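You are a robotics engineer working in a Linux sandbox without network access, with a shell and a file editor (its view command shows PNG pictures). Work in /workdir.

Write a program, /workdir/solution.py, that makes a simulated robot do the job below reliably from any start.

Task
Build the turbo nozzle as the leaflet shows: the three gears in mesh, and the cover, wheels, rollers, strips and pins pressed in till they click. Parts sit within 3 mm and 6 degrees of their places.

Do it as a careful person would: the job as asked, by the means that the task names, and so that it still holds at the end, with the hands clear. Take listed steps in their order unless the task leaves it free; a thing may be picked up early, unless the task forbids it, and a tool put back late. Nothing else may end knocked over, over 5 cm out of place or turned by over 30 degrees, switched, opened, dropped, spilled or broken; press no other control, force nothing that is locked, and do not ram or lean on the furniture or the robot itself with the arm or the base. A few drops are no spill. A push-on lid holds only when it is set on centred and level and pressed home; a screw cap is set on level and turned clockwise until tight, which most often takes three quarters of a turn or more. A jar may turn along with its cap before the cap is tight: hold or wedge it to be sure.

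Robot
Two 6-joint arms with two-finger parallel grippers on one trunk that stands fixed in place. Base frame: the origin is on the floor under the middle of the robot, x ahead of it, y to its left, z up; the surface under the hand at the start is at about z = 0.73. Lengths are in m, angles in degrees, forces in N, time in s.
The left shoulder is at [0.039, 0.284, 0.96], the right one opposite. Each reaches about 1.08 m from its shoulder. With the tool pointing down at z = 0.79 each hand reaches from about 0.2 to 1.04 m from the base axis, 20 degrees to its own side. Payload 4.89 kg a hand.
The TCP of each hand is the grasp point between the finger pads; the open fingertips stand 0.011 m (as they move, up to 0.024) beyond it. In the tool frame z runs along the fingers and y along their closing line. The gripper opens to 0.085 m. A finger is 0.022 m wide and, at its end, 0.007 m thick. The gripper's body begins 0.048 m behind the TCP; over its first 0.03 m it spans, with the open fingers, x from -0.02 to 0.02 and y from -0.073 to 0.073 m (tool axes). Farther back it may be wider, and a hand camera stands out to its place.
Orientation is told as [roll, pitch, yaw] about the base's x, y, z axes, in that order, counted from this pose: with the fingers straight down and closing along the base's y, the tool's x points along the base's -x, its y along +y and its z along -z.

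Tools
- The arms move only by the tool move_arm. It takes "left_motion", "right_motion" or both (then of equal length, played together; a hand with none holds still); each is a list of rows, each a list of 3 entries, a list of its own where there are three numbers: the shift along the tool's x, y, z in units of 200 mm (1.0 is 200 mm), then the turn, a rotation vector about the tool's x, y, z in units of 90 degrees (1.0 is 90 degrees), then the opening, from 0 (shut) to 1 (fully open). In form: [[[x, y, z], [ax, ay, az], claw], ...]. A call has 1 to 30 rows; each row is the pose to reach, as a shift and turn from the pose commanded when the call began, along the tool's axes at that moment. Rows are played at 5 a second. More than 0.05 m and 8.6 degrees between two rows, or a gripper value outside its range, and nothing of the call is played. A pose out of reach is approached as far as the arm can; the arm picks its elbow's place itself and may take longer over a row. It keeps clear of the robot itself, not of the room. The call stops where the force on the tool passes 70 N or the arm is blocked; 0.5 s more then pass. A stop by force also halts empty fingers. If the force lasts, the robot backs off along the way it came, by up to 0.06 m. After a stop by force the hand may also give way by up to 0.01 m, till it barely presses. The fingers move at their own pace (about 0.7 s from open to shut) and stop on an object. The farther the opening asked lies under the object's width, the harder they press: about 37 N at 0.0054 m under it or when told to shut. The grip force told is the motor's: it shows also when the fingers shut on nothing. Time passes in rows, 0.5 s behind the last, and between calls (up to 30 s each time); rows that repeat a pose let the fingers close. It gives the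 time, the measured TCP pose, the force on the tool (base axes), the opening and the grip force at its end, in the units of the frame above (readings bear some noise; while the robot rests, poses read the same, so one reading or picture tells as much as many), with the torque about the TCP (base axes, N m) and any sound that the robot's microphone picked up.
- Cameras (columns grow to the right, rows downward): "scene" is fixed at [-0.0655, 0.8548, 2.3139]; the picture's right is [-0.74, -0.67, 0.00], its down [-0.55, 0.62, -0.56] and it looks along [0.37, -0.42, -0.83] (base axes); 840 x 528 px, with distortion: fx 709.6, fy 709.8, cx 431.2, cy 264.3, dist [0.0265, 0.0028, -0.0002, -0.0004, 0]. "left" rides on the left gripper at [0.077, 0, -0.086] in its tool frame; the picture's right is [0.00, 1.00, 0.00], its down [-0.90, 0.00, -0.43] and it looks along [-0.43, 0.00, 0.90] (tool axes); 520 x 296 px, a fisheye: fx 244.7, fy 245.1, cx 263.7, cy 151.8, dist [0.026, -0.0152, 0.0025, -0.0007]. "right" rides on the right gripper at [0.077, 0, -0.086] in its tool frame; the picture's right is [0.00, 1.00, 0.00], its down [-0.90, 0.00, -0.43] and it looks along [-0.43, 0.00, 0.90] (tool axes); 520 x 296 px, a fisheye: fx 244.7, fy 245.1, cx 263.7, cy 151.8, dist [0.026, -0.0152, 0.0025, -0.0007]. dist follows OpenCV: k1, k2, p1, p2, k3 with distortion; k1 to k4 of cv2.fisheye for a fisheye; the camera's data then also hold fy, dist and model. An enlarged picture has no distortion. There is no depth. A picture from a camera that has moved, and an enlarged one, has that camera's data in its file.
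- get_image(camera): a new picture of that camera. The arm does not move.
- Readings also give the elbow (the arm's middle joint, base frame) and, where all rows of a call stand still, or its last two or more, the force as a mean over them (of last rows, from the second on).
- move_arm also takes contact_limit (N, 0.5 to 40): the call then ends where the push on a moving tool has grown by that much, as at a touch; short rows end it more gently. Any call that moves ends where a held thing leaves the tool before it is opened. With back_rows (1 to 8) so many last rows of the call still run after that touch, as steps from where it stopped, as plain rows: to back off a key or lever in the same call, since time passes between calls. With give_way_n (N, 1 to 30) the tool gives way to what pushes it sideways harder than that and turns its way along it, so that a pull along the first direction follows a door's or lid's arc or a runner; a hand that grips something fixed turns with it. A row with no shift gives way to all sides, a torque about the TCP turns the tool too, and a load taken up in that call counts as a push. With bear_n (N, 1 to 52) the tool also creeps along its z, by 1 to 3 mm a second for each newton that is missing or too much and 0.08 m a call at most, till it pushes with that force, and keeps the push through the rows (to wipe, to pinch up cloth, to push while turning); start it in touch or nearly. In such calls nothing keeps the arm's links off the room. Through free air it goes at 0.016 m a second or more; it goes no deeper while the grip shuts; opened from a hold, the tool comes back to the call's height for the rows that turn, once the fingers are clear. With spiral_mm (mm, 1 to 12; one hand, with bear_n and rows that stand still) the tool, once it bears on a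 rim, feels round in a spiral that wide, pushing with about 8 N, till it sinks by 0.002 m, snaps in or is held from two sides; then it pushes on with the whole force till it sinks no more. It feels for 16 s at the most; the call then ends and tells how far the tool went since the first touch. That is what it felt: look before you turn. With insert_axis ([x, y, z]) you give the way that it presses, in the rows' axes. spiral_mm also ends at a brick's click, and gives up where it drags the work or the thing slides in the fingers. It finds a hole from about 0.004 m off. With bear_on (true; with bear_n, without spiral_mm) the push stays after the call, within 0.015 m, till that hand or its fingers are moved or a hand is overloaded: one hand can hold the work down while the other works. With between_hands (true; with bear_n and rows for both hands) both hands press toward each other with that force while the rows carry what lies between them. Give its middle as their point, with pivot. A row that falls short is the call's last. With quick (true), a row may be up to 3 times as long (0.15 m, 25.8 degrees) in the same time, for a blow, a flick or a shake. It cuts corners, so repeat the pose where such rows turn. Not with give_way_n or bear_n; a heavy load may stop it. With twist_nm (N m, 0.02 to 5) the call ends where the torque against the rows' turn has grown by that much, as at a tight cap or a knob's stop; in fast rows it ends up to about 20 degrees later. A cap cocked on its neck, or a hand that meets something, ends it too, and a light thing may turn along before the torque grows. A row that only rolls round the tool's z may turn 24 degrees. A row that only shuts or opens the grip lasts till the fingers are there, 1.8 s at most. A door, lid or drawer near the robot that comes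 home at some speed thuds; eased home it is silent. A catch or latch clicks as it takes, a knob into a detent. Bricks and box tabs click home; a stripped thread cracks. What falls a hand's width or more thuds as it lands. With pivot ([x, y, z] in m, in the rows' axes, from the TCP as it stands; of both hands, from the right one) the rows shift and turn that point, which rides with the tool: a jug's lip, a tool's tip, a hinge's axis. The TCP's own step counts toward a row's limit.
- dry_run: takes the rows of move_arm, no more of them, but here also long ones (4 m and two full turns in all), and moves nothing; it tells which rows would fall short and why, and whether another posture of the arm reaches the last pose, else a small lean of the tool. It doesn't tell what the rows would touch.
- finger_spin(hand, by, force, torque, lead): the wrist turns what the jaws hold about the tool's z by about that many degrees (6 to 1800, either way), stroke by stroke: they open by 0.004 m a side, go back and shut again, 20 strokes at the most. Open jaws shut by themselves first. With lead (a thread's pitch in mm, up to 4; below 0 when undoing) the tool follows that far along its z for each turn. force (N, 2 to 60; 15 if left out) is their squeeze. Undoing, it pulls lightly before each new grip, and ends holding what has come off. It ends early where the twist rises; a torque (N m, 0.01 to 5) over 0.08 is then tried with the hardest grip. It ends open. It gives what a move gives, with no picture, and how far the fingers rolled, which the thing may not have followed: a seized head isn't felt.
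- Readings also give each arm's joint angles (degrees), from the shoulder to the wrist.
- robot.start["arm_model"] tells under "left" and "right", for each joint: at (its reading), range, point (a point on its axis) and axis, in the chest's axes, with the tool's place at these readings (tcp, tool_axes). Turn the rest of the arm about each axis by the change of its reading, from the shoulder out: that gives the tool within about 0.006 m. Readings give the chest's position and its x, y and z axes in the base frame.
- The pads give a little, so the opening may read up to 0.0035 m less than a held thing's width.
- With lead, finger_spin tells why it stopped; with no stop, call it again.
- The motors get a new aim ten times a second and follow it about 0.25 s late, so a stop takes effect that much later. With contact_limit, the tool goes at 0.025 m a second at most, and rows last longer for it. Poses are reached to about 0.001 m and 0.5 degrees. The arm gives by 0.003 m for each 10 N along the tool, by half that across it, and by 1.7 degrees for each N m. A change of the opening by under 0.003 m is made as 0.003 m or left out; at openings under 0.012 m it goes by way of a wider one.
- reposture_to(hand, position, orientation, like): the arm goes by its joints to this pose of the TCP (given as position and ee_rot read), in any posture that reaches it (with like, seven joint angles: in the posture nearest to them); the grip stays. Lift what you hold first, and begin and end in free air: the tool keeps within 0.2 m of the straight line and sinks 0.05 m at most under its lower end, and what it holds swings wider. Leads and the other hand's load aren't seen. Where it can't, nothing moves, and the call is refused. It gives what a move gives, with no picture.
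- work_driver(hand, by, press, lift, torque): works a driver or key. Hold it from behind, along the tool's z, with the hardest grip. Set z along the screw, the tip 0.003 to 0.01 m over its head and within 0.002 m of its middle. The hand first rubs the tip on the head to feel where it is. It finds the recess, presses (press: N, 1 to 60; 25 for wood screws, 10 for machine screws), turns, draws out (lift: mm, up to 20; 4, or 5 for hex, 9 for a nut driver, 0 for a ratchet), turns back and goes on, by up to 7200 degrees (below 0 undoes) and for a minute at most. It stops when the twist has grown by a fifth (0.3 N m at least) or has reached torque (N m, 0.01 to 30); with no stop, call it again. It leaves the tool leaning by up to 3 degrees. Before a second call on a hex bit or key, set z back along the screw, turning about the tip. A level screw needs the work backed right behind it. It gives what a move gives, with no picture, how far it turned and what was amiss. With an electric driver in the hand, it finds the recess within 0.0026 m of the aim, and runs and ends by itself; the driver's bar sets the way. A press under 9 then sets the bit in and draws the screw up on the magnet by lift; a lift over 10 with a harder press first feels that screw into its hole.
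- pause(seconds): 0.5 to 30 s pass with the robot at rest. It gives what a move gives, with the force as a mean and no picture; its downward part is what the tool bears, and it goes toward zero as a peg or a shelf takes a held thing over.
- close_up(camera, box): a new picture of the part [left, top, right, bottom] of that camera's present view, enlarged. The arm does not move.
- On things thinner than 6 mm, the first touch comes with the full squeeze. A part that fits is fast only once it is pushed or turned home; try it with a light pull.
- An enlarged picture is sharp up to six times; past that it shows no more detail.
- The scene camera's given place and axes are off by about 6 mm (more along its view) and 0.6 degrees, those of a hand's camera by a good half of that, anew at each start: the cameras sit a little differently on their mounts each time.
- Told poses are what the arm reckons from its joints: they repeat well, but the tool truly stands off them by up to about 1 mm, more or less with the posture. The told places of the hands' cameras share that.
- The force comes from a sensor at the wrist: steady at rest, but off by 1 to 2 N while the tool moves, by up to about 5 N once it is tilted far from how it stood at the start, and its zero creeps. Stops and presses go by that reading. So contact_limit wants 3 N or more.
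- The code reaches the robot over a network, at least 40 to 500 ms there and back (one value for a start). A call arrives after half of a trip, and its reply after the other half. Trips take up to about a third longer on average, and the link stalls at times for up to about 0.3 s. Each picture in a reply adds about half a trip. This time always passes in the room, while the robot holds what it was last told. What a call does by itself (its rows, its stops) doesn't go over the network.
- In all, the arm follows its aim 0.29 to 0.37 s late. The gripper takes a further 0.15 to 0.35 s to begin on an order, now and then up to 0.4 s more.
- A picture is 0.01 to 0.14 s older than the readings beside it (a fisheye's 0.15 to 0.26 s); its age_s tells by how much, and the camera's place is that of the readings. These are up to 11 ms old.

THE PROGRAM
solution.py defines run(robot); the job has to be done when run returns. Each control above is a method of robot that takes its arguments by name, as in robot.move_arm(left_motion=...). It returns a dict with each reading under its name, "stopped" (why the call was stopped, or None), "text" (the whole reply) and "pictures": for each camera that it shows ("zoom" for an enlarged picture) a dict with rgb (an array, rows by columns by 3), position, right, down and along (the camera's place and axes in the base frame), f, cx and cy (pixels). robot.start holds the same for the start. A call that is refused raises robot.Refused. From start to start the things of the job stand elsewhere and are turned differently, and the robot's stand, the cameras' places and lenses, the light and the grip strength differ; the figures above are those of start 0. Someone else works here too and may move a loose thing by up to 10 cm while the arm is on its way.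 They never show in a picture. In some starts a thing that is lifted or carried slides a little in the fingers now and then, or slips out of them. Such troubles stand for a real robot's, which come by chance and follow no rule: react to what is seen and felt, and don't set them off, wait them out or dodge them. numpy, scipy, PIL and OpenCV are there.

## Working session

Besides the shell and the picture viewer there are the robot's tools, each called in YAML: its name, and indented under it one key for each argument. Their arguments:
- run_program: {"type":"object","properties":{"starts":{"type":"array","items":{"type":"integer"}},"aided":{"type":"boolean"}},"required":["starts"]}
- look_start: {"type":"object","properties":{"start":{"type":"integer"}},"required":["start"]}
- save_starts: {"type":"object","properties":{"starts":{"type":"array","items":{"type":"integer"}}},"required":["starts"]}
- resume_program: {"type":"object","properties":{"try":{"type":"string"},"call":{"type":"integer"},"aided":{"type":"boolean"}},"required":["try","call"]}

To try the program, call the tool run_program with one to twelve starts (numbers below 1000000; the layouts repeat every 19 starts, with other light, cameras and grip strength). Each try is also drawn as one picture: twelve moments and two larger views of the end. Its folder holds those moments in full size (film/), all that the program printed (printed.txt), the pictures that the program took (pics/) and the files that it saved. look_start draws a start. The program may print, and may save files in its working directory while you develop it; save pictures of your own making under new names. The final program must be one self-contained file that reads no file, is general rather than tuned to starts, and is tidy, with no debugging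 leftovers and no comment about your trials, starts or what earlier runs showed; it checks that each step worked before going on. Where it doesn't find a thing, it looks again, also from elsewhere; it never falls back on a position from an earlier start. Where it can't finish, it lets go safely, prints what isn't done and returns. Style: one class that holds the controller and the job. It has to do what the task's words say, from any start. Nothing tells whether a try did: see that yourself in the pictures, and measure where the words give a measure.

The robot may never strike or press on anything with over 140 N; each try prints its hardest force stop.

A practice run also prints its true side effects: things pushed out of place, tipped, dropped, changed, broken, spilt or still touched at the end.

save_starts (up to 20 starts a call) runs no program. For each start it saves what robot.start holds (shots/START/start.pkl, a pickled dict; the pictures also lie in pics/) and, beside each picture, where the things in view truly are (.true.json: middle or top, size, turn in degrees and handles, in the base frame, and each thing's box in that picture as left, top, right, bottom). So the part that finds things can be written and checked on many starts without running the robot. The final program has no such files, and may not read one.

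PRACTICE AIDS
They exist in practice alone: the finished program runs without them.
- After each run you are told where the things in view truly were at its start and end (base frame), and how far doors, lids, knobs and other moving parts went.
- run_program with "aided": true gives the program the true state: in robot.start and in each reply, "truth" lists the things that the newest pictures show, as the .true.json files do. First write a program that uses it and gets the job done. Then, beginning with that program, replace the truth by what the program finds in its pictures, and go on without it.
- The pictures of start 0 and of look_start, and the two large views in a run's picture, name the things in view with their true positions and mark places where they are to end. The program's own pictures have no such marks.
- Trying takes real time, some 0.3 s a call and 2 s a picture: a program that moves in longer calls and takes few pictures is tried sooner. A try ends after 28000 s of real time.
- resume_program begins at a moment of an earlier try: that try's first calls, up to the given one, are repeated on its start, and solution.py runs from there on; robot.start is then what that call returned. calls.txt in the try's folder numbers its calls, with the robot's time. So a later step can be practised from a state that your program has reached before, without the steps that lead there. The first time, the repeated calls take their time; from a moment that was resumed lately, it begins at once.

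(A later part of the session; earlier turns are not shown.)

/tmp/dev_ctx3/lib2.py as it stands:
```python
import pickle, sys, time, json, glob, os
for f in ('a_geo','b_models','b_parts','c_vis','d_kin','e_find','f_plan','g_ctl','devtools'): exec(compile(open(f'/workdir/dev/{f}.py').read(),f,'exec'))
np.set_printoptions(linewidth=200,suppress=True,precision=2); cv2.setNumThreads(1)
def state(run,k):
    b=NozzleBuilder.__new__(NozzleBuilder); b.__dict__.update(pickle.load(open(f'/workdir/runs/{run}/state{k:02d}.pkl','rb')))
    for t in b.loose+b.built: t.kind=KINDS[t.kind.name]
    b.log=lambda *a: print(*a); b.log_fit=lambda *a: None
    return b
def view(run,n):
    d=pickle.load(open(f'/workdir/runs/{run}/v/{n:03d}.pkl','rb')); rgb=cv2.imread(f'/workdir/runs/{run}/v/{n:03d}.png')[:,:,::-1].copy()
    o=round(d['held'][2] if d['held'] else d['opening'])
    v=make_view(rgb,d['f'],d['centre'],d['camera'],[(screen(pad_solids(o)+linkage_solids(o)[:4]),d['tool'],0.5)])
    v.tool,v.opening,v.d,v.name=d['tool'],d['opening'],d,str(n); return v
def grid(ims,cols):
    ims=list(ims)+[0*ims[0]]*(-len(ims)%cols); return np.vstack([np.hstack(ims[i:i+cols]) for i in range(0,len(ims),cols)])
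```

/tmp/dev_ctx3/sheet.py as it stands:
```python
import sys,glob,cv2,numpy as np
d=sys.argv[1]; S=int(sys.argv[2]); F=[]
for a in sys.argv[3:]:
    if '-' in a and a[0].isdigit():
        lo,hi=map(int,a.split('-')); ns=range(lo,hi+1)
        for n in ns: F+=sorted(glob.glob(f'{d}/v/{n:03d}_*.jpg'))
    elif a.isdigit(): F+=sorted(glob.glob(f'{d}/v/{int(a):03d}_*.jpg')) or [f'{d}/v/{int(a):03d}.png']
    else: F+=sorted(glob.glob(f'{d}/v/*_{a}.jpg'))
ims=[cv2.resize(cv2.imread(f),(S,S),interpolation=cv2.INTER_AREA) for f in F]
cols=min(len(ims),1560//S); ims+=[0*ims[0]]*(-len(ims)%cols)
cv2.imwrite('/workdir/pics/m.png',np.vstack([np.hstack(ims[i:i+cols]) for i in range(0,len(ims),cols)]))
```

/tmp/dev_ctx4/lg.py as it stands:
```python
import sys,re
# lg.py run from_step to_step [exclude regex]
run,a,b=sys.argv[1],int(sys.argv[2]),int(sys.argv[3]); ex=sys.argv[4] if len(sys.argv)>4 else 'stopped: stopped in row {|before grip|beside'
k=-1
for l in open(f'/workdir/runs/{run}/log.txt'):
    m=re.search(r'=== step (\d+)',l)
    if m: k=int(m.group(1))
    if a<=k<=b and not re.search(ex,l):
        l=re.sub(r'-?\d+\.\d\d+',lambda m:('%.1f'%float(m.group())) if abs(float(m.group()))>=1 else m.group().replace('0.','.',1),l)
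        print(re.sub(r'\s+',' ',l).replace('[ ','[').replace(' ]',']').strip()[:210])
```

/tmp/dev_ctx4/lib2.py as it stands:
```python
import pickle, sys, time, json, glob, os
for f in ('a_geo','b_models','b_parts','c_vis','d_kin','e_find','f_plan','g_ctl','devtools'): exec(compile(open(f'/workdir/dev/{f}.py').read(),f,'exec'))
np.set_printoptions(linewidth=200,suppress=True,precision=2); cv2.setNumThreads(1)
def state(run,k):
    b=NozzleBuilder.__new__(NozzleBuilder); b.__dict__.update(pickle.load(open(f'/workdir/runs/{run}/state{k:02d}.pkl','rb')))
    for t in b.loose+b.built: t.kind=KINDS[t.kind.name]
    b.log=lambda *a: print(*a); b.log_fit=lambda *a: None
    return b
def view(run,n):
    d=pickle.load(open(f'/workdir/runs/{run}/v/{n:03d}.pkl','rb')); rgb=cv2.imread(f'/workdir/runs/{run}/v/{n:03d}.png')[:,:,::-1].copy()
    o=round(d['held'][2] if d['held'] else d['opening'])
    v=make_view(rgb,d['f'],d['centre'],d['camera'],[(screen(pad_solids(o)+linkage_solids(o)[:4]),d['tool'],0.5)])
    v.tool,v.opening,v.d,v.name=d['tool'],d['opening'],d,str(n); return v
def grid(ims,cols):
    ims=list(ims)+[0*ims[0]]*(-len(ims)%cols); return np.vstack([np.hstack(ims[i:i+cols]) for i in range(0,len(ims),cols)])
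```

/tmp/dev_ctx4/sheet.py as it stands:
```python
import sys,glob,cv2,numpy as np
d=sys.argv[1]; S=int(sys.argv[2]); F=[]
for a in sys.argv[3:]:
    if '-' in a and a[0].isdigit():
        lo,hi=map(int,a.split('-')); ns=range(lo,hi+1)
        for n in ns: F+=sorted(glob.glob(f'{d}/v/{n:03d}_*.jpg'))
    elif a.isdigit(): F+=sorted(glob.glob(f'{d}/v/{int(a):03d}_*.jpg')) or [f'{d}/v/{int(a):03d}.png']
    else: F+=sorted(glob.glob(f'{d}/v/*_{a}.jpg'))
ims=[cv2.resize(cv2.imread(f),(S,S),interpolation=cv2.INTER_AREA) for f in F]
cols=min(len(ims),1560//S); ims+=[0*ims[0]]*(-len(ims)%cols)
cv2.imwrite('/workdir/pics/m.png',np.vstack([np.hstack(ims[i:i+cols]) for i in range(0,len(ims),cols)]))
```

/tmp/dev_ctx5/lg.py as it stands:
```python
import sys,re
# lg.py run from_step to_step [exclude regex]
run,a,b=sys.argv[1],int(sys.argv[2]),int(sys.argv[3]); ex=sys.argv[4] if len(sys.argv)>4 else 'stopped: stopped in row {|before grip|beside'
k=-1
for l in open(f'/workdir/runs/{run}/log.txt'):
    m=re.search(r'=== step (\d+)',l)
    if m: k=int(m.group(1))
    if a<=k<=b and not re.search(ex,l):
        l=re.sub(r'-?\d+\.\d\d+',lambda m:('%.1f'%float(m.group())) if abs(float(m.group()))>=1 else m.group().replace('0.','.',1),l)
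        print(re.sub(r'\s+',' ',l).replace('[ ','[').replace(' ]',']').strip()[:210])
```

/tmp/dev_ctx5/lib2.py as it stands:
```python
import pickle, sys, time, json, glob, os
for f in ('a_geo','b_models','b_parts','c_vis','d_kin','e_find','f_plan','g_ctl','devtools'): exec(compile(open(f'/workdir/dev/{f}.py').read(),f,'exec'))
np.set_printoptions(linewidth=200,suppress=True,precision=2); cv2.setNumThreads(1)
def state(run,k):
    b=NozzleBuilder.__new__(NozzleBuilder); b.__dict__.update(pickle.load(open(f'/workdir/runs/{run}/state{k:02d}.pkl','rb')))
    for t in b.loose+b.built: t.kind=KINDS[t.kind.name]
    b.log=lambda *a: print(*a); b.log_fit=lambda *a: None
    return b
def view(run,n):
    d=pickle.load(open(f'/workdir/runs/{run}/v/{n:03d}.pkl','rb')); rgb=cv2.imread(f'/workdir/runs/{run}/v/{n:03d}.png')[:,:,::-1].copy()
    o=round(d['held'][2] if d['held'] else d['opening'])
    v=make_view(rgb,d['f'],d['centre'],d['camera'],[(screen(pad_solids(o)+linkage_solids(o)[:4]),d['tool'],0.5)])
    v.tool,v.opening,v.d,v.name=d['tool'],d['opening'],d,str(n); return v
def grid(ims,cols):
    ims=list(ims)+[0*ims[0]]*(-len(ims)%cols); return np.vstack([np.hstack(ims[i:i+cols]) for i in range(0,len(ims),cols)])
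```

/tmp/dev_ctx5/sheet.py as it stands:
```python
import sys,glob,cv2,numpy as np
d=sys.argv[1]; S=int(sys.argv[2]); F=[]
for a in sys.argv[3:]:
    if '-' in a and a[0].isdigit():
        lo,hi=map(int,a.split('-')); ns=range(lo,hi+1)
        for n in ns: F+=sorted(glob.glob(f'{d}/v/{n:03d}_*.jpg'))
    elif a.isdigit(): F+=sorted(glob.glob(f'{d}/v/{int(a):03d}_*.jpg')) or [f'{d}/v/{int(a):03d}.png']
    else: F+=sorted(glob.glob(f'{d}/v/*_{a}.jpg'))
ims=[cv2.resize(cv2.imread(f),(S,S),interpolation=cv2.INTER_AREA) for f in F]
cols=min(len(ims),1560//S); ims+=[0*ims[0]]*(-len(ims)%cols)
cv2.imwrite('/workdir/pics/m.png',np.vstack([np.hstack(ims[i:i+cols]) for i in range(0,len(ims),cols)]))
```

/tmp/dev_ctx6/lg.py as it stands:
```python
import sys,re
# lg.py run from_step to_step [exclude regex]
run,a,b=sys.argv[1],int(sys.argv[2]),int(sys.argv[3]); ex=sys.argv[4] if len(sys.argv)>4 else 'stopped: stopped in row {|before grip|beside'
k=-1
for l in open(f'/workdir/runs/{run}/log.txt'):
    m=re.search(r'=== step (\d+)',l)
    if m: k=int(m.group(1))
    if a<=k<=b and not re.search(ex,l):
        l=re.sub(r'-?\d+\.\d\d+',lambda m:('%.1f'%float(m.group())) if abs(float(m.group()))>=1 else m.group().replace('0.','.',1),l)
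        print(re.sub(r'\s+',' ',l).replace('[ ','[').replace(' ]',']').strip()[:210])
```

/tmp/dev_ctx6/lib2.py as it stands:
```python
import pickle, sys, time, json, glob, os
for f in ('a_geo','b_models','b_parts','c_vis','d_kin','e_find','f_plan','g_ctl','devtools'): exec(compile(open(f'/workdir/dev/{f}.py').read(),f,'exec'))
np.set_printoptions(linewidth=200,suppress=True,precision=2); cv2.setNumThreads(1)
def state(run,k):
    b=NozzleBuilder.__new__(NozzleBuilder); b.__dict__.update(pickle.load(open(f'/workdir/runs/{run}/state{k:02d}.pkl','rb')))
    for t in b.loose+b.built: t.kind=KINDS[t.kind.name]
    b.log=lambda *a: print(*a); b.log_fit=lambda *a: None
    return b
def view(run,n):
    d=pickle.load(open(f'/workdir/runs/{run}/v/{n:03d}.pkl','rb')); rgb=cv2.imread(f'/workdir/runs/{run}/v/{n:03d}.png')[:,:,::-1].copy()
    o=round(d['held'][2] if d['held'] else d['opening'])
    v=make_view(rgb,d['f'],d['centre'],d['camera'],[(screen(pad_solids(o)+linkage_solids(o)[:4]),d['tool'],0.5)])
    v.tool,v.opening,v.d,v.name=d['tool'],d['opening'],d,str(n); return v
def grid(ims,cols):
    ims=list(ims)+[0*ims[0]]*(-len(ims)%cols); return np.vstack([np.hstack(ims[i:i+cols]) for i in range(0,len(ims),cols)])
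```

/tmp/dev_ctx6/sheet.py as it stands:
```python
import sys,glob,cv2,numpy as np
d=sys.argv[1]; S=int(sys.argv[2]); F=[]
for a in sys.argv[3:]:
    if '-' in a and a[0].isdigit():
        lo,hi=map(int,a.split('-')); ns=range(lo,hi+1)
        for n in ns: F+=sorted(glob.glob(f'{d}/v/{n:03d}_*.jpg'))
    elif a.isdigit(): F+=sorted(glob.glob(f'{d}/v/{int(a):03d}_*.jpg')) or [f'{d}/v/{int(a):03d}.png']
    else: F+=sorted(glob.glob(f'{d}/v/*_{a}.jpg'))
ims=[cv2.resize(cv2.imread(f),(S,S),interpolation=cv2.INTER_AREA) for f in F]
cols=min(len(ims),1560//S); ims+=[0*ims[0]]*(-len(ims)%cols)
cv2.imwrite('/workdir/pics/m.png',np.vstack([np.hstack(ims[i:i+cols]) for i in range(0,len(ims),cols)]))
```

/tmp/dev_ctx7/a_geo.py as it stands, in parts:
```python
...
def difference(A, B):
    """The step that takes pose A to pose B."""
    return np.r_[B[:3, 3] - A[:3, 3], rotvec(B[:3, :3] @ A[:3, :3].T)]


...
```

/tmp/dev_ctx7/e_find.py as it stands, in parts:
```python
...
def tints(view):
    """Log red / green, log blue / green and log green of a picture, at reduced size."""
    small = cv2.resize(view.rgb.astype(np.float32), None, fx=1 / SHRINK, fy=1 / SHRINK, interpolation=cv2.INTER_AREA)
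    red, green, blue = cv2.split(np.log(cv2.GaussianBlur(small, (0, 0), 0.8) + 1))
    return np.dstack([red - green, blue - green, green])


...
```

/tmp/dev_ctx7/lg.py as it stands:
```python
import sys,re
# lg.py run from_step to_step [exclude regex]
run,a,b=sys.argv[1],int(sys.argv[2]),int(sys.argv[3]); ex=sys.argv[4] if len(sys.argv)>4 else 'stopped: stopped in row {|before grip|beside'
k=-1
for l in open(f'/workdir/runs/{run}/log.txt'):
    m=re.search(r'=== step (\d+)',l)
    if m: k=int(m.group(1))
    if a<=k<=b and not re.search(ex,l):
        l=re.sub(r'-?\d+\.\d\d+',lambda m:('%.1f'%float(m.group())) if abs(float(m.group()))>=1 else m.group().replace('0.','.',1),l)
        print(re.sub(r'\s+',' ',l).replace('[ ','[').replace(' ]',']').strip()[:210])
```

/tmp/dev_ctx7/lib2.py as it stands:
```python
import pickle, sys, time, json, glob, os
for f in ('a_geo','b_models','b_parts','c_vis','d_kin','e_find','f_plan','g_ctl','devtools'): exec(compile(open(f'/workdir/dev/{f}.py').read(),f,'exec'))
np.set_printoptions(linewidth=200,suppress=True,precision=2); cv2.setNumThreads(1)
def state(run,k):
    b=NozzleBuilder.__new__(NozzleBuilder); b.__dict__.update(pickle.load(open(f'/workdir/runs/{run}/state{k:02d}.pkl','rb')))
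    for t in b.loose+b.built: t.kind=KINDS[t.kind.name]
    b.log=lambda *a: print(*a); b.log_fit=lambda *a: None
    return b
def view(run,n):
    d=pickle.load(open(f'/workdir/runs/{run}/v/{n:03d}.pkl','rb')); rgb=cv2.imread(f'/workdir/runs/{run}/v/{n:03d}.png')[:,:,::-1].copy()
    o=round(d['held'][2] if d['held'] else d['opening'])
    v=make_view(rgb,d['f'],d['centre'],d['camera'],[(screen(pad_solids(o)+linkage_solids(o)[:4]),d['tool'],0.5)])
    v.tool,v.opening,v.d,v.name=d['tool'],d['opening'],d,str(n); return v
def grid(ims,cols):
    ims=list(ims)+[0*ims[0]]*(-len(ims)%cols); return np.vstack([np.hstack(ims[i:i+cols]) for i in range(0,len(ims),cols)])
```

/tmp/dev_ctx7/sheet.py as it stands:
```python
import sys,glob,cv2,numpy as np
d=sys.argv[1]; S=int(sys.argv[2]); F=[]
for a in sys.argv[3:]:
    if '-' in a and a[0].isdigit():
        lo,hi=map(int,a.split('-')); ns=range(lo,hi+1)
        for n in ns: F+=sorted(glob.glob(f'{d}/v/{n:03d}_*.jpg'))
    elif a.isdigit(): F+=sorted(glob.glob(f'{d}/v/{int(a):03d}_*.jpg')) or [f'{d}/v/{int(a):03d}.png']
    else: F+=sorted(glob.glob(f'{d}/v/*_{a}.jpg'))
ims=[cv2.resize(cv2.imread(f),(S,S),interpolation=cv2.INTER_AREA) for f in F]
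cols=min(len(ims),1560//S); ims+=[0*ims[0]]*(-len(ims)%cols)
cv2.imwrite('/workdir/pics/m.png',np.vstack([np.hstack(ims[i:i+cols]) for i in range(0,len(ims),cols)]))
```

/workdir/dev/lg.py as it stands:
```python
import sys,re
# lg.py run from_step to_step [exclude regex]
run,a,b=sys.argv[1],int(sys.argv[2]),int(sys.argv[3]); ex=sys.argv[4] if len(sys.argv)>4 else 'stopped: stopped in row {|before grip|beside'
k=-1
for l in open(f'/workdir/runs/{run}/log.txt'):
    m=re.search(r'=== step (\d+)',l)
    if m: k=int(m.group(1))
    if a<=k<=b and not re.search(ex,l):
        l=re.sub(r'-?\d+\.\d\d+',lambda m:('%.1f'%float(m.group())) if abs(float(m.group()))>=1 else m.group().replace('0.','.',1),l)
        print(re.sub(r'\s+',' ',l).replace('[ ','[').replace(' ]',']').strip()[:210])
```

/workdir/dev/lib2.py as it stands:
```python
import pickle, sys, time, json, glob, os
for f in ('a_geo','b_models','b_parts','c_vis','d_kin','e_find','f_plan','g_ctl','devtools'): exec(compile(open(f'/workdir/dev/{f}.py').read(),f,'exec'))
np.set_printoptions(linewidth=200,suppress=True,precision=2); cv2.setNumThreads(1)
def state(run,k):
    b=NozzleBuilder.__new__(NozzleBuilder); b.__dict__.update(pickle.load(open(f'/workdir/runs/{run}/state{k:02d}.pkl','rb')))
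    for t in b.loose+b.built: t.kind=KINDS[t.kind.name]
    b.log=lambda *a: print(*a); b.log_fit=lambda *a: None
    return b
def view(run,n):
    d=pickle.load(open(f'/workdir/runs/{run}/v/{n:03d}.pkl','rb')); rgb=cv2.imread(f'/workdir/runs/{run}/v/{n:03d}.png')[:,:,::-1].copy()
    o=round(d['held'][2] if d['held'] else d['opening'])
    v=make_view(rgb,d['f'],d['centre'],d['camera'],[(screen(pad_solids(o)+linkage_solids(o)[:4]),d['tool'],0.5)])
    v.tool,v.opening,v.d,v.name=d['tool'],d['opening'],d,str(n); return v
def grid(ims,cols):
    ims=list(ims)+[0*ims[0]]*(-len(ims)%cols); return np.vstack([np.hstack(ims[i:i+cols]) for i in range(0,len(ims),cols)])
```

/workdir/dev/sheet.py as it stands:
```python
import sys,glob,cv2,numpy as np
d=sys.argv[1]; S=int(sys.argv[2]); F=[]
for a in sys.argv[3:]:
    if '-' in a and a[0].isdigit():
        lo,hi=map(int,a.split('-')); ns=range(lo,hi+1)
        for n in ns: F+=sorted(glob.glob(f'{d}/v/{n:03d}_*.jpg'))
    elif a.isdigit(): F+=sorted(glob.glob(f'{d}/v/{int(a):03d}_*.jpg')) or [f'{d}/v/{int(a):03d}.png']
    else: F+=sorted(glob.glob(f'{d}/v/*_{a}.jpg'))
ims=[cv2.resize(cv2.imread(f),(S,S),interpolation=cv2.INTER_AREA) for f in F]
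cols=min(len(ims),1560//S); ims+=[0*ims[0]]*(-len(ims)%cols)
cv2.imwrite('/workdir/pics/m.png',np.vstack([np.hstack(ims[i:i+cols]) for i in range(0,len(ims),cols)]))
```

View /workdir/pics/m.png

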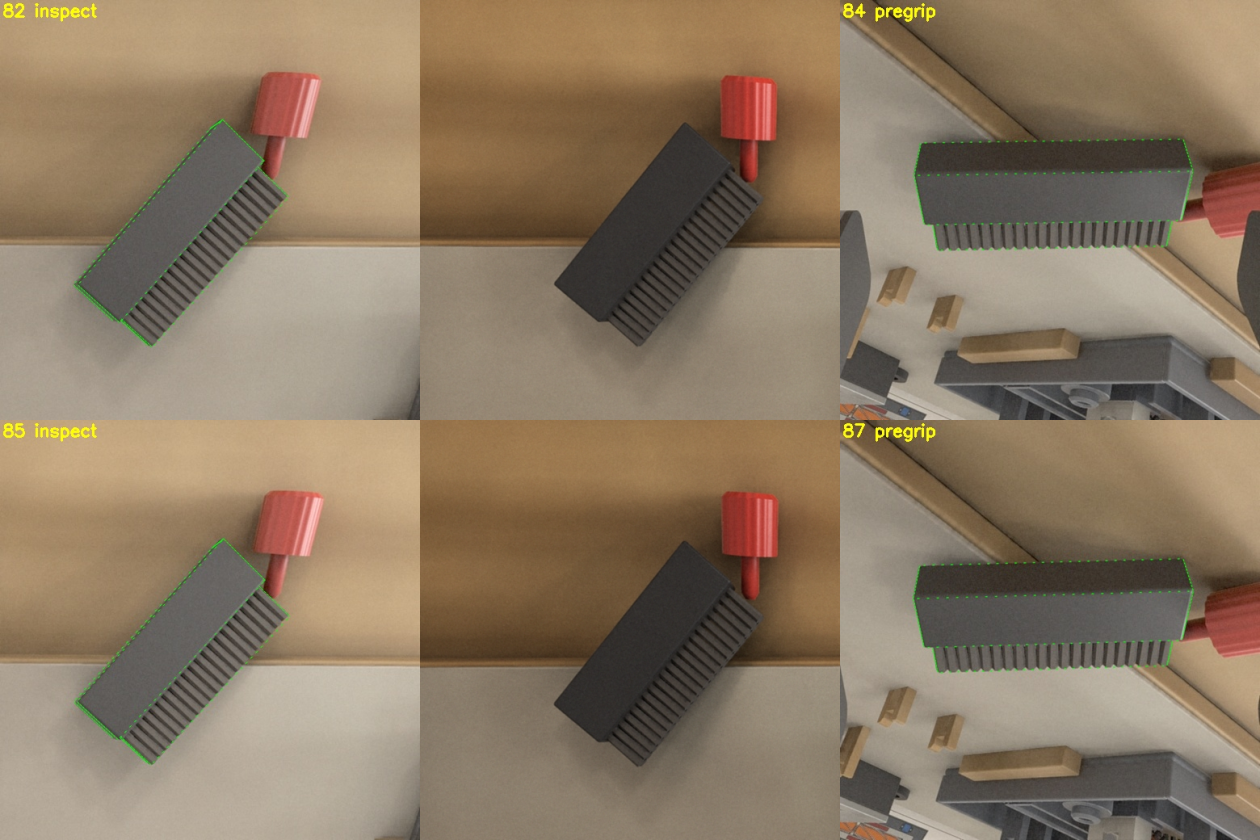

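```bash
cd /workdir; grep -h "stopped:" runs/02[78]*/log.txt | grep -v "stopped in row {" | cut -c1-170 | head -20; echo; for f in runs/0[12]*/log.txt; do grep -H "LOST" $f; done | grep -v "^runs/021" | sed 's/runs.//; s/.log.txt//' | cut -c1-120; python3 dev/sheet.py runs/028_start156 500 96 97 98
```

```text
 1033       stopped: stopped in row 6 (right hand): it sank and bears again, or is held from two sides; the commanded pose is now the measured one {'bear_n': 11.5, 'inser
  383       stopped: stopped in row 4 (left hand): the held thing left the tool; the commanded pose is now the measured one {} [ 0.2   0.2   0.9   0.03 -0.2  -0.  ]
  891       stopped: stopped in row 9 (right hand): the held thing left the tool; the commanded pose is now the measured one {} [ 107.58 -141.92    0.25   -0.2    -0.4   
  284       stopped: stopped in row 10 (left hand): the held thing left the tool; the commanded pose is now the measured one {} [-83.65 111.68   3.23  -1.19  -4.43  16.31
  530       stopped: stopped in row 15 (right hand): the held thing left the tool; the commanded pose is now the measured one {} [119.08 129.83   0.52   0.7    1.08  94.1
  925       stopped: stopped in row 6 (right hand): it sank and bears again, or is held from two sides; the commanded pose is now the measured one {'bear_n': 8.2, 'insert
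  945       stopped: stopped in row 6 (right hand): it sank and bears again, or is held from two sides; the commanded pose is now the measured one {'bear_n': 8.2, 'insert
  968       stopped: stopped in row 6 (right hand): it sank and bears again, or is held from two sides; the commanded pose is now the measured one {'bear_n': 8.2, 'insert
 1007       stopped: stopped in row 6 (right hand): it sank and bears again, or is held from two sides; the commanded pose is now the measured one {'bear_n': 8.2, 'insert
  348       stopped: stopped in row 7 (left hand): the held thing left the tool; the commanded pose is now the measured one {} [-47.23 266.84   1.04  -0.98  -1.65 133.94]
  577       stopped: stopped in row 7 (right hand): the held thing left the tool; the commanded pose is now the measured one {} [-184.77 -298.37    0.95    0.87   -1.03  
  894       stopped: stopped in row 6 (right hand): it sank and bears again, or is held from two sides; the commanded pose is now the measured one {'bear_n': 10.2, 'inser
  886       stopped: stopped in row 6 (right hand): it sank and bears again, or is held from two sides; the commanded pose is now the measured one {'bear_n': 8.7, 'insert
  889       stopped: stopped in row 3 (right hand): the held thing left the tool; the commanded pose is now the measured one {} [ 0.    0.   -9.12  0.   -0.1   0.01]
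  622       stopped: stopped in row 28 (right hand): the held thing left the tool; the commanded pose is now the measured one {} [-0.05 -0.2  -0.99  0.15 -0.15  0.17]

015_start22:  608 LOST lock pin [ 122.26 -278.29   98.08] 0.00
016_start39:  958 LOST sole [-21.68   5.96  95.63] 0.00
016_start40:  844 LOST sole [-21.08   7.28  97.41] 0.00
016_start41:  770 LOST sole [-22.36   8.19  96.74] 0.00
016_start42:  517 LOST cover [  3.94 243.85 111.68] 15.20
020_start38:  822 LOST wheel [ -43.65 -277.71  100.24] 0.00
020_start38:  993 LOST wheel [-139.99 -291.18  102.24] 0.00
020_start49:  169 LOST bearing block [ 11.45 311.56 103.39] 0.00
020_start49:  592 LOST bristle strip [-165.41 -240.29   52.09] 0.00
027_start129:  384 LOST cover [-53.67 295.37  65.61] 0.00
027_start129:  892 LOST sole [  86.08 -135.74  114.11] 0.00
027_start176:  285 LOST cover [-28.65 111.78 117.31] 0.00
027_start176:  530 LOST bristle strip [ -58.74 -196.58  101.88] 0.00
027_start61:  350 LOST cover [  8.07 266.83 116.4 ] 0.00
027_start61:  578 LOST bristle strip [-148.37 -205.97  104.78] 0.00
028_start156:  553 LOST bristle strip [ 36.02 -91.76  81.93] 6.50
028_start177:  623 LOST wheel [-106.25 -365.18   94.79] 0.00
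```

View /workdir/pics/m.png

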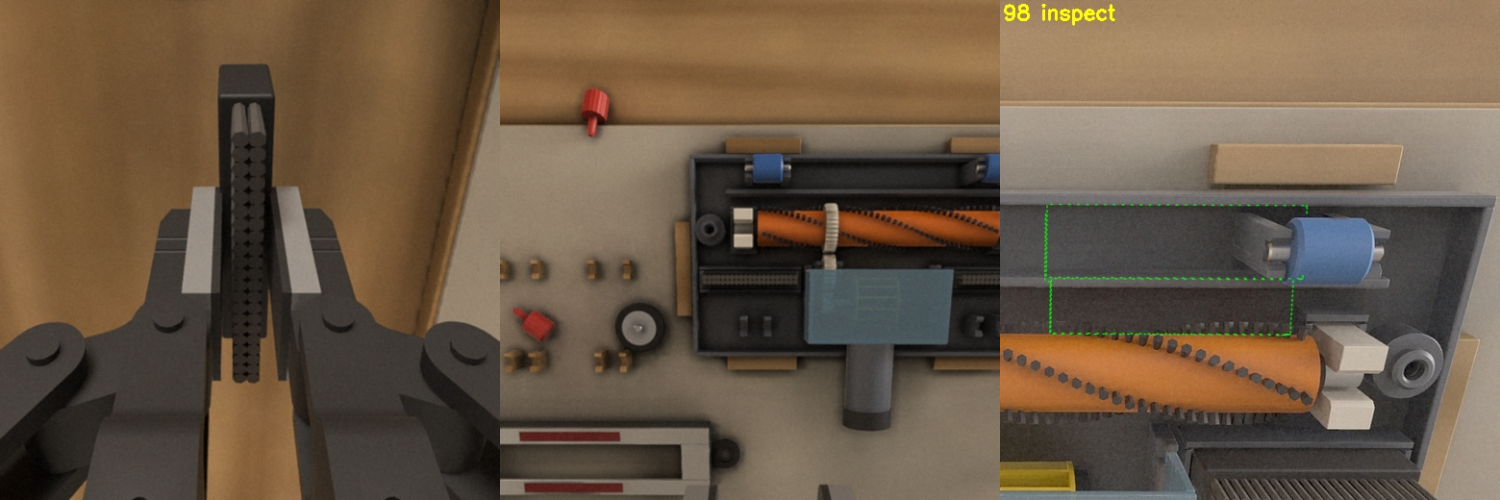

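```bash
cd /workdir; python3 dev/lg.py 028_start177 10 11 "beside|housing here|in hand" | cut -c1-170 | head -110
```

```text
588 === step 10 wheel call 275 real 1608 cpu 90
596 inspect wheel -> wheel [75.8 -419.8 -1.4] [-.01 1. 0.] 1.2 .74 .90 .11 pic 94
596 plan right VIA c6.9 w38 45/ 1>-45/ 0 open 50 45 to [-140. -370. 6.] tip [0. -2.7 6.9] pic 94
608 before grip [-1.0 .17 .18 .46 .44 .01] .76 262
613 gripped 38 37.7 34.2 [0.9 .37 2.5] [.07 .29 .59 .07 .21 .03]
622 stopped: stopped in row 28 (right hand): the held thing left the tool; the commanded pose is now the measured one {} [-.05 -0.2 -.99 .15 -.15 .17]
622 heard: thud
623 LOST wheel [-106.2 -365.2 94.8] .00
629 scan [-106.2 -365.2] [] pic 97
636 inspect wheel -> wheel [187.6 -61.6 11.4] [0. 1. 0.] 1.2 .72 .92 .86 pic 99
636 plan right VIA c6.5 w38 -45/ 0> 45/ 0 open 50 45 to [-140. -60. 6.] tip [0. -3.4 3.4] pic 99
646 before grip [-.02 -0.6 .38 .04 -.74 .01] .62 32
651 gripped 38 37.9 34.7 [1.8 .16 1.4] [.41 .19 .34 -.03 .09 .07]
654 LAY ASIDE [-140. -50. -1.5]
665 stopped: stopped in row {'contact_limit': 3} [-.13 -0.2 5.2 -.21 .13 -.07]
665 touch [-.13 -0.2 1.2 -.21 .13 -.07] [2.1 -0.2 1.]
674 inspect wheel -> wheel [-139.7 -49.8 -1.1] [0. 1. .01] 1.2 .79 .91 .43 pic 104
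674 plan right VIA c6.5 w38 52/ 0>-38/ 0 open 50 45 to [-140. -150. 6.] tip [0. .82 6.] pic 104
685 before grip [-.78 .08 -.04 .01 .07 0.] .82 284
690 gripped 38 37.9 34.6 [-.77 -0.3 3.0] [-.49 .15 .28 .11 -.06 -.23]
705 stopped: stopped in row {'contact_limit': 3} [0.3 .07 4.8 -.16 -.16 .19]
705 touch [0.3 .07 .83 -.16 -.16 .19] [-0.7 0.3 0.1]
715 inspect wheel -> wheel [-134.8 -150.7 6.1] [-0.2 -0. .98] 1.2 .77 .83 .41 pic 109
715 plan right final c0.0 w12 0/ 0> 0/ 0 open 24 19 to [70.1 88. 27.] tip [0. 0. 8.5] pic 109
720 before grip [-.26 .26 .08 -.08 0. -0.] .83 180
725 gripped 12 12.0 35.0 [.39 0.7 1.0] [.32 -.03 .34 .13 0.1 -.05]
740 stopped: stopped in row {'contact_limit': 5} [-.22 0.1 2.0 -.24 -.17 -.04]
740 touch [-.22 0.1 -.03 -.24 -.17 -.04] F [0. -0.1 1.5] at w 12.0
742 heard: snap
742 push 24 [-.12 0.2 -.13 -.14 -.27 -.04] F [-4.6 -3. 20.2] at [-3. 1.] w 12.0
744 eased [-.42 0.4 .07 -.14 -.27 -.04] F [-0.6 -0.2 3.9] at [14. -1.] w 12.0
746 seated [-.16 .08 -.09 -.64 .01 -.17] .70 222 off .36 clicked pic 113
746 === step 11 wheel call 344 real 2012 cpu 108
756 scan [200 130] [] pic 114
764 scan [200 -130] [('wheel', [202.0, -298.0, 18.0], .67)] pic 115
774 scan [200 400] [] pic 116
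781 scan [200 -400] [] pic 117
788 scan [-70 400] [] pic 118
793 scan [-70 -400] [] pic 119
800 scan [-70 130] [('wheel', [64.0, 120.0, 28.0], .66), ('wheel', [-22.0, 60.0, 34.0], .72), ('wheel', [-21.0, -5.0, 34.0], .81), ('wheel', [63.0, 67.0, 28.0], .78), ('w
808 inspect wheel -> wheel [21.2 27.6 21.7] [.14 .87 .47] .38 .15 .46 8.9 pic 122
819 inspect wheel -> wheel [-20.4 -30.1 36.1] [.06 -.25 .97] .54 .40 .40 17.6 pic 124
831 inspect wheel -> wheel [61.1 67.2 24.0] [.22 .92 .32] .44 .15 .58 12.8 pic 126
837 inspect wheel -> wheel [-22.2 68.6 34.8] [-0. -.11 .99] .17 .32 .20 16.5 pic 128
842 inspect wheel -> wheel [7.4 99.7 60.3] [.09 -.07 .99] .27 .28 .29 42.1 pic 130
848 inspect wheel -> wheel [40.9 97.0 57.5] [-.04 .04 1.] .30 .25 .33 39.4 pic 132
856 scan [-70 -130] [('wheel', [-44.0, -116.0, 34.0], .65), ('wheel', [-45.0, 29.0, 34.0], .66), ('wheel', [21.0, 27.0, 34.0], .72), ('wheel', [105.0, -18.0, 18.0], .68)]
864 inspect wheel -> wheel [101.2 -17.8 16.9] [-.01 -.16 .99] -.03 .33 .06 -1.5 pic 135
876 inspect wheel -> wheel [-49.5 28.9 42.3] [.01 -.08 1.] .49 .29 .43 24.0 pic 137
887 inspect wheel -> wheel [-32.9 -117.0 12.5] [-.01 .94 .35] .38 .24 .40 1.8 pic 139
890 scan [20 0] [('wheel', [-39.0, -112.0, 34.0], .62), ('wheel', [49.0, 102.0, 34.0], .66), ('wheel', [23.0, -102.0, 34.0], .87), ('wheel', [53.0, 65.0, 34.0], .72)] pic
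898 inspect wheel -> wheel [18.5 -84.7 38.7] [.09 -.22 .97] .86 .58 .56 20.2 pic 142
898 plan right final c1.2 w12 13/13> 0/ 0 open 24 19 to [70.1 -88. 27.] tip [0. 0. 10.] pic 142
904 before grip [-1.6 -1.1 -.29 .01 -.02 -.05] .58 227
909 gripped 12 .00 28.8 [.77 0.3 .56] [.05 -.63 .04 -.11 -.09 -0.]
917 inspect wheel -> wheel [17.9 -83.8 39.5] [.07 -.24 .97] .85 .54 .61 21.0 pic 145
917 plan right final c1.6 w12 20/14> 0/ 0 open 24 19 to [70.1 -88. 27.] tip [0. 0. 10.] pic 145
923 before grip [-1.6 -2.4 -.17 0. -.05 -.03] .57 227
928 gripped 12 .00 28.7 [.64 -.54 1.1] [-.22 .29 .11 .04 -.25 -.08]
941 inspect wheel -> wheel [62.8 69.1 26.7] [.08 .91 .41] .45 .17 .55 15.1 pic 148
946 inspect wheel -> wheel [49.1 102.5 31.0] [.28 -.18 .94] .64 .41 .46 12.6 pic 150
946 plan NONE
981 inspect wheel -> wheel [49.4 101.6 31.1] [.25 -.19 .95] .45 .25 .43 12.8 pic 152
985 scan [49.1 102.5] [('wheel', [63.0, 65.0, 28.0], .83), ('wheel', [19.0, 33.0, 34.0], .78), ('wheel', [146.0, -1.0, 18.0], 1.2)] pic 153
998 inspect wheel -> wheel [135.2 -1.3 16.2] [-.05 .96 .28] .04 .51 -.01 5.5 pic 155
1001 scan [146.1 -1.2] [('wheel', [102.0, 24.0, 18.0], .63)] pic 156
1013 inspect wheel -> wheel [49.6 75.2 17.9] [-.24 -.11 .96] .51 .26 .49 -.24 pic 158
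1018 inspect wheel -> wheel [24.4 28.2 19.8] [0.2 .93 .32] .38 .14 .48 8.8 pic 160
1024 inspect wheel -> wheel [99.0 32.4 13.3] [-.01 -.15 .99] .45 .35 .46 -5.2 pic 162
1035 inspect wheel -> wheel [-33.5 -118.3 16.5] [.03 .92 0.4] .42 .22 .43 5.0 pic 164
1044 scan [200 130] [] pic 165
1053 scan [200 -130] [('wheel', [159.0, -177.0, 18.0], 0.8)] pic 166
1062 scan [200 400] [] pic 167
1069 scan [200 -400] [] pic 168
1076 scan [-70 400] [] pic 169
1082 scan [-70 -400] [] pic 170
1088 scan [-70 130] [('wheel', [-45.0, 56.0, 34.0], .65), ('wheel', [65.0, 119.0, 28.0], 0.7), ('wheel', [63.0, 66.0, 28.0], .83), ('wheel', [19.0, 35.0, 34.0], .81)] pic
1095 inspect wheel -> wheel [46.1 97.4 31.6] [0. -.07 1.] .39 .21 .42 13.4 pic 173
1100 inspect wheel -> wheel [-47.3 42.3 29.4] [-0. -.07 1.] .46 .29 .42 11.1 pic 175
1109 scan [-70 -130] [('wheel', [-45.0, -116.0, 34.0], .73), ('wheel', [-20.0, 39.0, 34.0], .64), ('wheel', [20.0, 25.0, 34.0], .67), ('wheel', [103.0, -25.0, 18.0], .62)
1121 inspect wheel -> wheel [-24.4 56.0 47.5] [.23 -.11 .97] .09 .19 .23 29.3 pic 178
1132 inspect wheel -> wheel [113.1 -16.2 16.7] [-.02 .11 .99] -.07 .19 .12 -1.6 pic 180
1136 scan [20 0] [('wheel', [53.0, 70.0, 34.0], .81), ('wheel', [22.0, 102.0, 34.0], .96)] pic 181
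1149 inspect wheel -> wheel [13.9 93.5 58.7] [.01 -.29 .96] .31 .33 .29 40.2 pic 183
1152 scan [21.9 101.6] [('wheel', [-16.0, 33.0, 34.0], 0.8), ('wheel', [63.0, 64.0, 28.0], .69), ('wheel', [-16.0, -7.0, 34.0], .68), ('wheel', [52.0, -75.0, 34.0], .71),
1165 inspect wheel -> wheel [49.1 -73.7 15.3] [-.01 -.09 1.] .34 .30 .35 -3.0 pic 186
1170 inspect wheel -> wheel [-21.9 -29.3 40.6] [.01 -.15 .99] .47 .48 .29 22.2 pic 188
1176 inspect wheel -> wheel [79.1 -68.7 46.3] [-0. -.23 .97] .32 .45 .22 27.8 pic 190
1185 scan [190 265] [] pic 191
1193 scan [190 -265] [] pic 192
1201 scan [20 265] [] pic 193
1208 scan [20 -265] [] pic 194
1216 scan [300 380] [] pic 195
1224 scan [300 -380] [] pic 196
1233 scan [-200 110] [('wheel', [-365.0, 216.0, -0.0], .67)] pic 197
1240 inspect wheel -> wheel [-384.6 225.4 -2.8] [.17 .87 .46] -.24 .11 .11 -3.6 pic 199
1247 scan [-200 -110] [] pic 200
1254 scan [-200 380] [('wheel', [-367.0, 384.0, 6.0], 0.7)] pic 201
1259 scan [-200 -380] [('wheel', [-303.0, -523.0, 6.0], .98)] pic 202
1266 inspect wheel -> wheel [-304.9 -522.6 5.9] [.01 -0. 1.] 1.2 .76 .78 -.16 pic 204
1266 plan right final c0.4 w12 15/ 0> 0/ 0 open 24 19 to [70.1 -88. 27.] tip [0. 0. 10.] pic 204
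1272 before grip [-.33 0.1 .45 -.35 -.23 -.19] .86 228
1277 gripped 12 12.0 34.4 [-.19 -.12 1.7] [-.02 -.27 .46 .14 .09 -0.3]
1293 stopped: stopped in row {'contact_limit': 5} [-.02 -.33 1.9 .05 .11 .09]
1293 touch [-.02 -.33 -.07 .05 .11 .09] F [0.5 -0.4 1.3] at w 12.0
1295 heard: snap
1295 push 24 [.08 -.23 -.17 -.05 .01 -.01] F [-4.6 -2.2 20.1] at [-6. 3.] w 12.0
1297 eased [-.12 -.13 .03 .05 .01 -.01] F [-1.3 -0.4 4.1] at [1. 11.] w 12.0
1300 seated [-.17 -.02 -.17 .08 0. 0.2] .71 152 off .26 clicked pic 208
```

```bash
cd /workdir; python3 - <<'EOF'
import json,glob
for s in (109,128,147,166,185):
    f=glob.glob(f'shots/{s}/pics/*scene*.true.json')[0]
    d=json.load(open(f))
    L=d if isinstance(d,list) else d.get('things',d)
    print(s,[(t['name'][:9],t.get('middle'),t.get('turn_deg',t.get('turn'))) for t in L if 'strip' in t['name'] or 'pin' in t['name']])
print(L[0])
EOF
grep -l "step 9" runs/0*start{14,33,52,71}/log.txt 2>/dev/null; python3 dev/lg.py 020_start52 8 9 "beside|housing here|in hand" | cut -c1-170 | head -30; cat dev/x4.py
```

```text
109 [('bristle s', None, None), ('red lock ', None, None), ('bristle s', None, None), ('red lock ', None, None)]
128 [('bristle s', None, None), ('red lock ', None, None), ('bristle s', None, None), ('red lock ', None, None)]
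147 [('bristle s', None, None), ('red lock ', None, None), ('bristle s', None, None), ('red lock ', None, None)]
166 [('bristle s', None, None), ('red lock ', None, None), ('bristle s', None, None), ('red lock ', None, None)]
185 [('bristle s', None, None), ('red lock ', None, None), ('bristle s', None, None), ('red lock ', None, None)]
{'name': 'white bearing block', 'centre': [0.555, 0.237, 0.759], 'size': [0.013, 0.026, 0.034], 'yaw': 88.0, 'tilt': 0, 'foot_top_z': [0.742, 0.776], 'box': [396, 345, 412, 369]}
runs/020_start52/log.txt
421 === step 8 bristle strip call 196 real 1231 cpu 68
429 inspect bristle strip -> bristle strip [8.0 -434.3 -4.9] [-.95 0. .32] 1.2 .73 .89 -.43 pic 70
429 plan right VIA c7.5 w70 -34/ 0> 38/ 0 open 82 77 to [-140. -370. -3.] tip [5.9 0. 2.8] pic 70
439 before grip [1.8 -1.7 -.41 -2.1 .12 -1.9] .66 186
445 gripped 70.0 70.4 37.9 [-2.2 -1.1 .07] [.19 .02 -.49 .18 .08 -0.1]
460 stopped: stopped in row {'contact_limit': 3} [-.13 -.03 5.1 -.22 -.02 .27]
460 touch [-.13 -.03 1.1 -.22 -.02 .27] [-1.2 -0.2 0.6]
468 inspect bristle strip -> bristle strip [-139.7 -371.9 -4.2] [-.01 -0. 1.] 1.0 .63 .76 -1.3 pic 75
468 plan right final c2.6 w12 1/ 1> 0/ 0 open 24 16 to [36. 92. 21.] tip [0. 0. 3.5] pic 75
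477 before grip [-1.1 -.51 .11 -.98 .79 -.14] .73 236
482 gripped 11.6 11.9 37.3 [-1.1 -.97 .85] [0.1 .16 .22 -.02 .11 -.02]
502 stopped: stopped in row {'contact_limit': 5} [-0.1 .45 5.5 -.17 .09 -0.1]
502 touch [-0.1 .45 3.5 -.17 .09 -0.1] F [-0.5 0. -0.4] at w 11.9
504 heard: snap
504 push 24 [0.4 .05 -.65 .33 -.21 -0.1] F [-4.5 -3.7 17.4] at [-2. 6.] w 11.9
506 eased [0.4 .05 -.65 .33 -.11 -0.1] F [-1.4 -1.3 4.5] at [3. 38.] w 11.9
508 seated [.48 -.49 .96 4.4 -.61 .18] .69 190 off 4.2 clicked pic 79
508 === step 9 bristle strip call 233 real 1440 cpu 78
517 inspect bristle strip -> bristle strip [-83.3 -241.9 2.4] [-.94 -.23 .23] 1.2 .73 .91 -.30 pic 81
517 plan NONE
533 inspect lock pin -> lock pin [-119.8 -205.7 -4.6] [-.59 0. .81] 1.2 .76 .83 -.35 pic 83
533 plan right VIA c4.0 w18 0/ 0> 0/ 0 open 30 25 to [-140. -127. -4.2] tip [0. 8.2 -5.5] pic 83
541 before grip [.44 .12 .35 -.02 -.32 .04] .81 155
546 gripped 17.6 17.7 37.6 [-1.1 -1.4 .63] [-.01 -.28 .13 -0.3 -.04 .11]
560 stopped: stopped in row {'contact_limit': 3} [-0.1 -.25 4.3 -.11 -0. .24]
560 touch [-0.1 -.25 .27 -.11 -0. .24] [-0.6 -0.8 1.]
570 inspect bristle strip -> bristle strip [-83.1 -242.6 2.9] [-.94 -.24 .25] 1.2 .76 .91 -.20 pic 88
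570 plan right VIA c7.8 w70 47/14>-30/ 0 open 82 77 to [-190. -240. -3.] tip [-3.3 0. -.24] pic 88
579 before grip [.07 .13 -.49 -.94 1.2 -.26] .70 226
585 gripped 70.0 70.0 37.8 [-1.7 -.11 -.25] [-0.2 .04 .37 .11 0. .01]


class Dropper(Debug):
    """Practice only: lets a part fall over the housing once at each step from some step on."""
    def insert(self, arm, plan):
        k = len(self.built)
        if not hasattr(self, 'first'):
            seed = int(1e4 * self.robot.start['left_position'][0] + 7e4 * self.robot.start['right_position'][1]) % 100000
            self.rng, self.dropped = np.random.default_rng(seed), set()
            self.first = FIRST[seed % len(FIRST)]
            for i, k0 in enumerate(FIRST):
                try: os.mkdir('/workdir/dev/claim/%d' % i); self.first = k0; break
                except OSError: pass
            self.log('first drop at', self.first, os.getcwd())
        if k < self.first or k in self.dropped or arm.held.kind.name in ('sole',):
            return super().insert(arm, plan)
        self.dropped.add(k)
        back = unit(np.r_[arm.held.taken[:2, 3] - plan.put.tool[:2, 3], 0])
        goal = self.raised(arm, shift(back * self.rng.uniform(5, 45)) @ plan.put.tool)
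        held = arm.held
        for T in self.viewpoints(arm, (20, 0, 20), 330, (15, 25, 35), offsets=(-90, 0, 90)):
            self.travel(arm, T); self.shoot(arm, (20, 0, 20), 165); self.log('reference pic', self.n)
        self.travel(arm, goal)
        self.set_jaws(arm, min(held.width + 25, 85)); self.play(arm, [arm.ordered] * 5)
        self.log('DROPPED', held.kind.name, carry(self.tool(arm) @ inverse(held.grip), held.kind.middle))
        arm.held = None
        for T in self.viewpoints(arm, (20, 0, 20), 330, (15, 25, 35), offsets=(-90, 0, 90)):
            self.travel(arm, T); self.shoot(arm, (20, 0, 20), 165); self.log('after pic', self.n)
        truth = self.robot.get_image(camera=arm.name).get('truth', [])
        for t in (truth['things'] if isinstance(truth, dict) else truth):
            if isinstance(t, dict) and held.kind.name.split()[-1] in t.get('name', '') and 'centre' in t:
                self.log('   truth', t['name'], carry(inverse(arm.frame), 1000 * np.array(t['centre'])), t.get('yaw'), t.get('tilt'))
        self.travel(arm, goal)
        arm.held = held
        return False


FIRST = [0, 2, 3, 4, 5, 6, 8, 8, 9, 10, 10, 13]


def run(robot):
    cv2.setNumThreads(1)
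    Dropper(robot).run()
```

```bash
cd /workdir; grep -H -E "reference pic|after pic|DROPPED|truth" runs/021*/log.txt | sed 's/runs.021_start//; s/.log.txt:/ /' | awk '/reference pic/{r=r" "$NF; next} /after pic/{next} /DROPPED/{print $1,$4,$5,"ref",r; r=""; next} {print "     ",$0}' | cut -c1-150 | grep -A2 -E "^[0-9]+ (bristle|wheel)"
```

```text
58 bristle strip ref  102 103 104
      58   766    truth bristle strip [17.37 56.2  35.95] 87.00 22
      58   766    truth bristle strip [   4.44 -425.77   -1.05] -40.00 101
59 bristle strip ref  80 81 82
      59   515    truth bristle strip [33.86 83.95 47.39] 115.00 40
      59   515    truth bristle strip [-115.02 -399.78   -6.61] -103.00 90
60 wheel [76.67 ref  113 114 115
      60   780    truth large rear wheel [67.37 62.61 22.28] -107.00 132
      60   780    truth large rear wheel [  53.57 -315.36   10.28] -162.00 90
--
68 wheel [60.24 ref  125 126 127
      68   906    truth large rear wheel [  97.77 -200.97   20.23] -90.00 0
      68   906    truth large rear wheel [69.58 61.12 22.23] 78.00 28
70 bristle strip ref  104 105 106
      70   678    truth bristle strip [ 19.47 -84.85  34.02] -91.00 19
      70   678    truth bristle strip [35.43 92.16 29.02] -90.00 0
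--
73 bristle strip ref  111 112 113
      73   721    truth bristle strip [17.82 60.18 36.87] -93.00 21
      73   721    truth bristle strip [-195.19 -322.38    4.87] -89.00 0
```

```bash
cd /workdir; export OMP_NUM_THREADS=1; cat > dev/t41.py <<'EOF'
exec(open('/workdir/dev/lib2.py').read())
C=[('021_start58',102),('021_start59',80),('021_start60',113),('021_start68',125),('021_start70',104),('021_start73',111)]
ims=[]
for run,n in C:
    a,b=view(run,n+1),view(run,n+4)
    d=np.abs(tints(a)-tints(b)); dd=np.maximum(d[...,2],d[...,:2].max(-1)*2)
    print(run,a.rgb.shape,difference(a.camera,b.camera),a.centre-b.centre,np.median((tints(a)-tints(b))[...,2]),np.percentile(dd,[50,90,97]))
    g=lambda im: (255*(im[:,:,::-1]/255.)**0.6).astype(np.uint8)
    ims+=[cv2.resize(x,(390,390),interpolation=cv2.INTER_AREA) for x in (g(b.rgb),cv2.cvtColor(np.clip(dd*500,0,255).astype(np.uint8),cv2.COLOR_GRAY2BGR))]
cv2.imwrite('pics/m.png',grid(ims,4))
EOF
python3 dev/t41.py
```

```text
021_start58 (520, 520, 3) [-0.    0.36 -0.3  -0.07  0.11  0.19] [4.2 0.7] -0.018179178 [0.03 0.61 1.41]
021_start59 (520, 520, 3) [ 0.81 -0.19  1.03 -0.08  0.32  0.3 ] [ 0. -1.] -0.009003639 [0.04 0.49 1.07]
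021_start60 (520, 520, 3) [ 0.21  1.46 -0.3  -0.09 -0.03 -0.26] [-2.8  0.9] 0.079357624 [0.09 0.45 1.04]
021_start68 (520, 520, 3) [ 0.49  0.59  0.28 -0.37 -0.02  0.2 ] [2.9 0.2] 0.031123638 [0.04 0.42 1.16]
021_start70 (520, 520, 3) [ 0.2   0.07  0.61 -0.08  0.27 -0.16] [ 0.  -1.1] 0.018846989 [0.06 0.64 1.27]
021_start73 (520, 520, 3) [-0.14  0.68 -0.25 -0.42 -0.03  0.12] [2.6 1.1] -0.014566183 [0.03 0.52 1.21]
```

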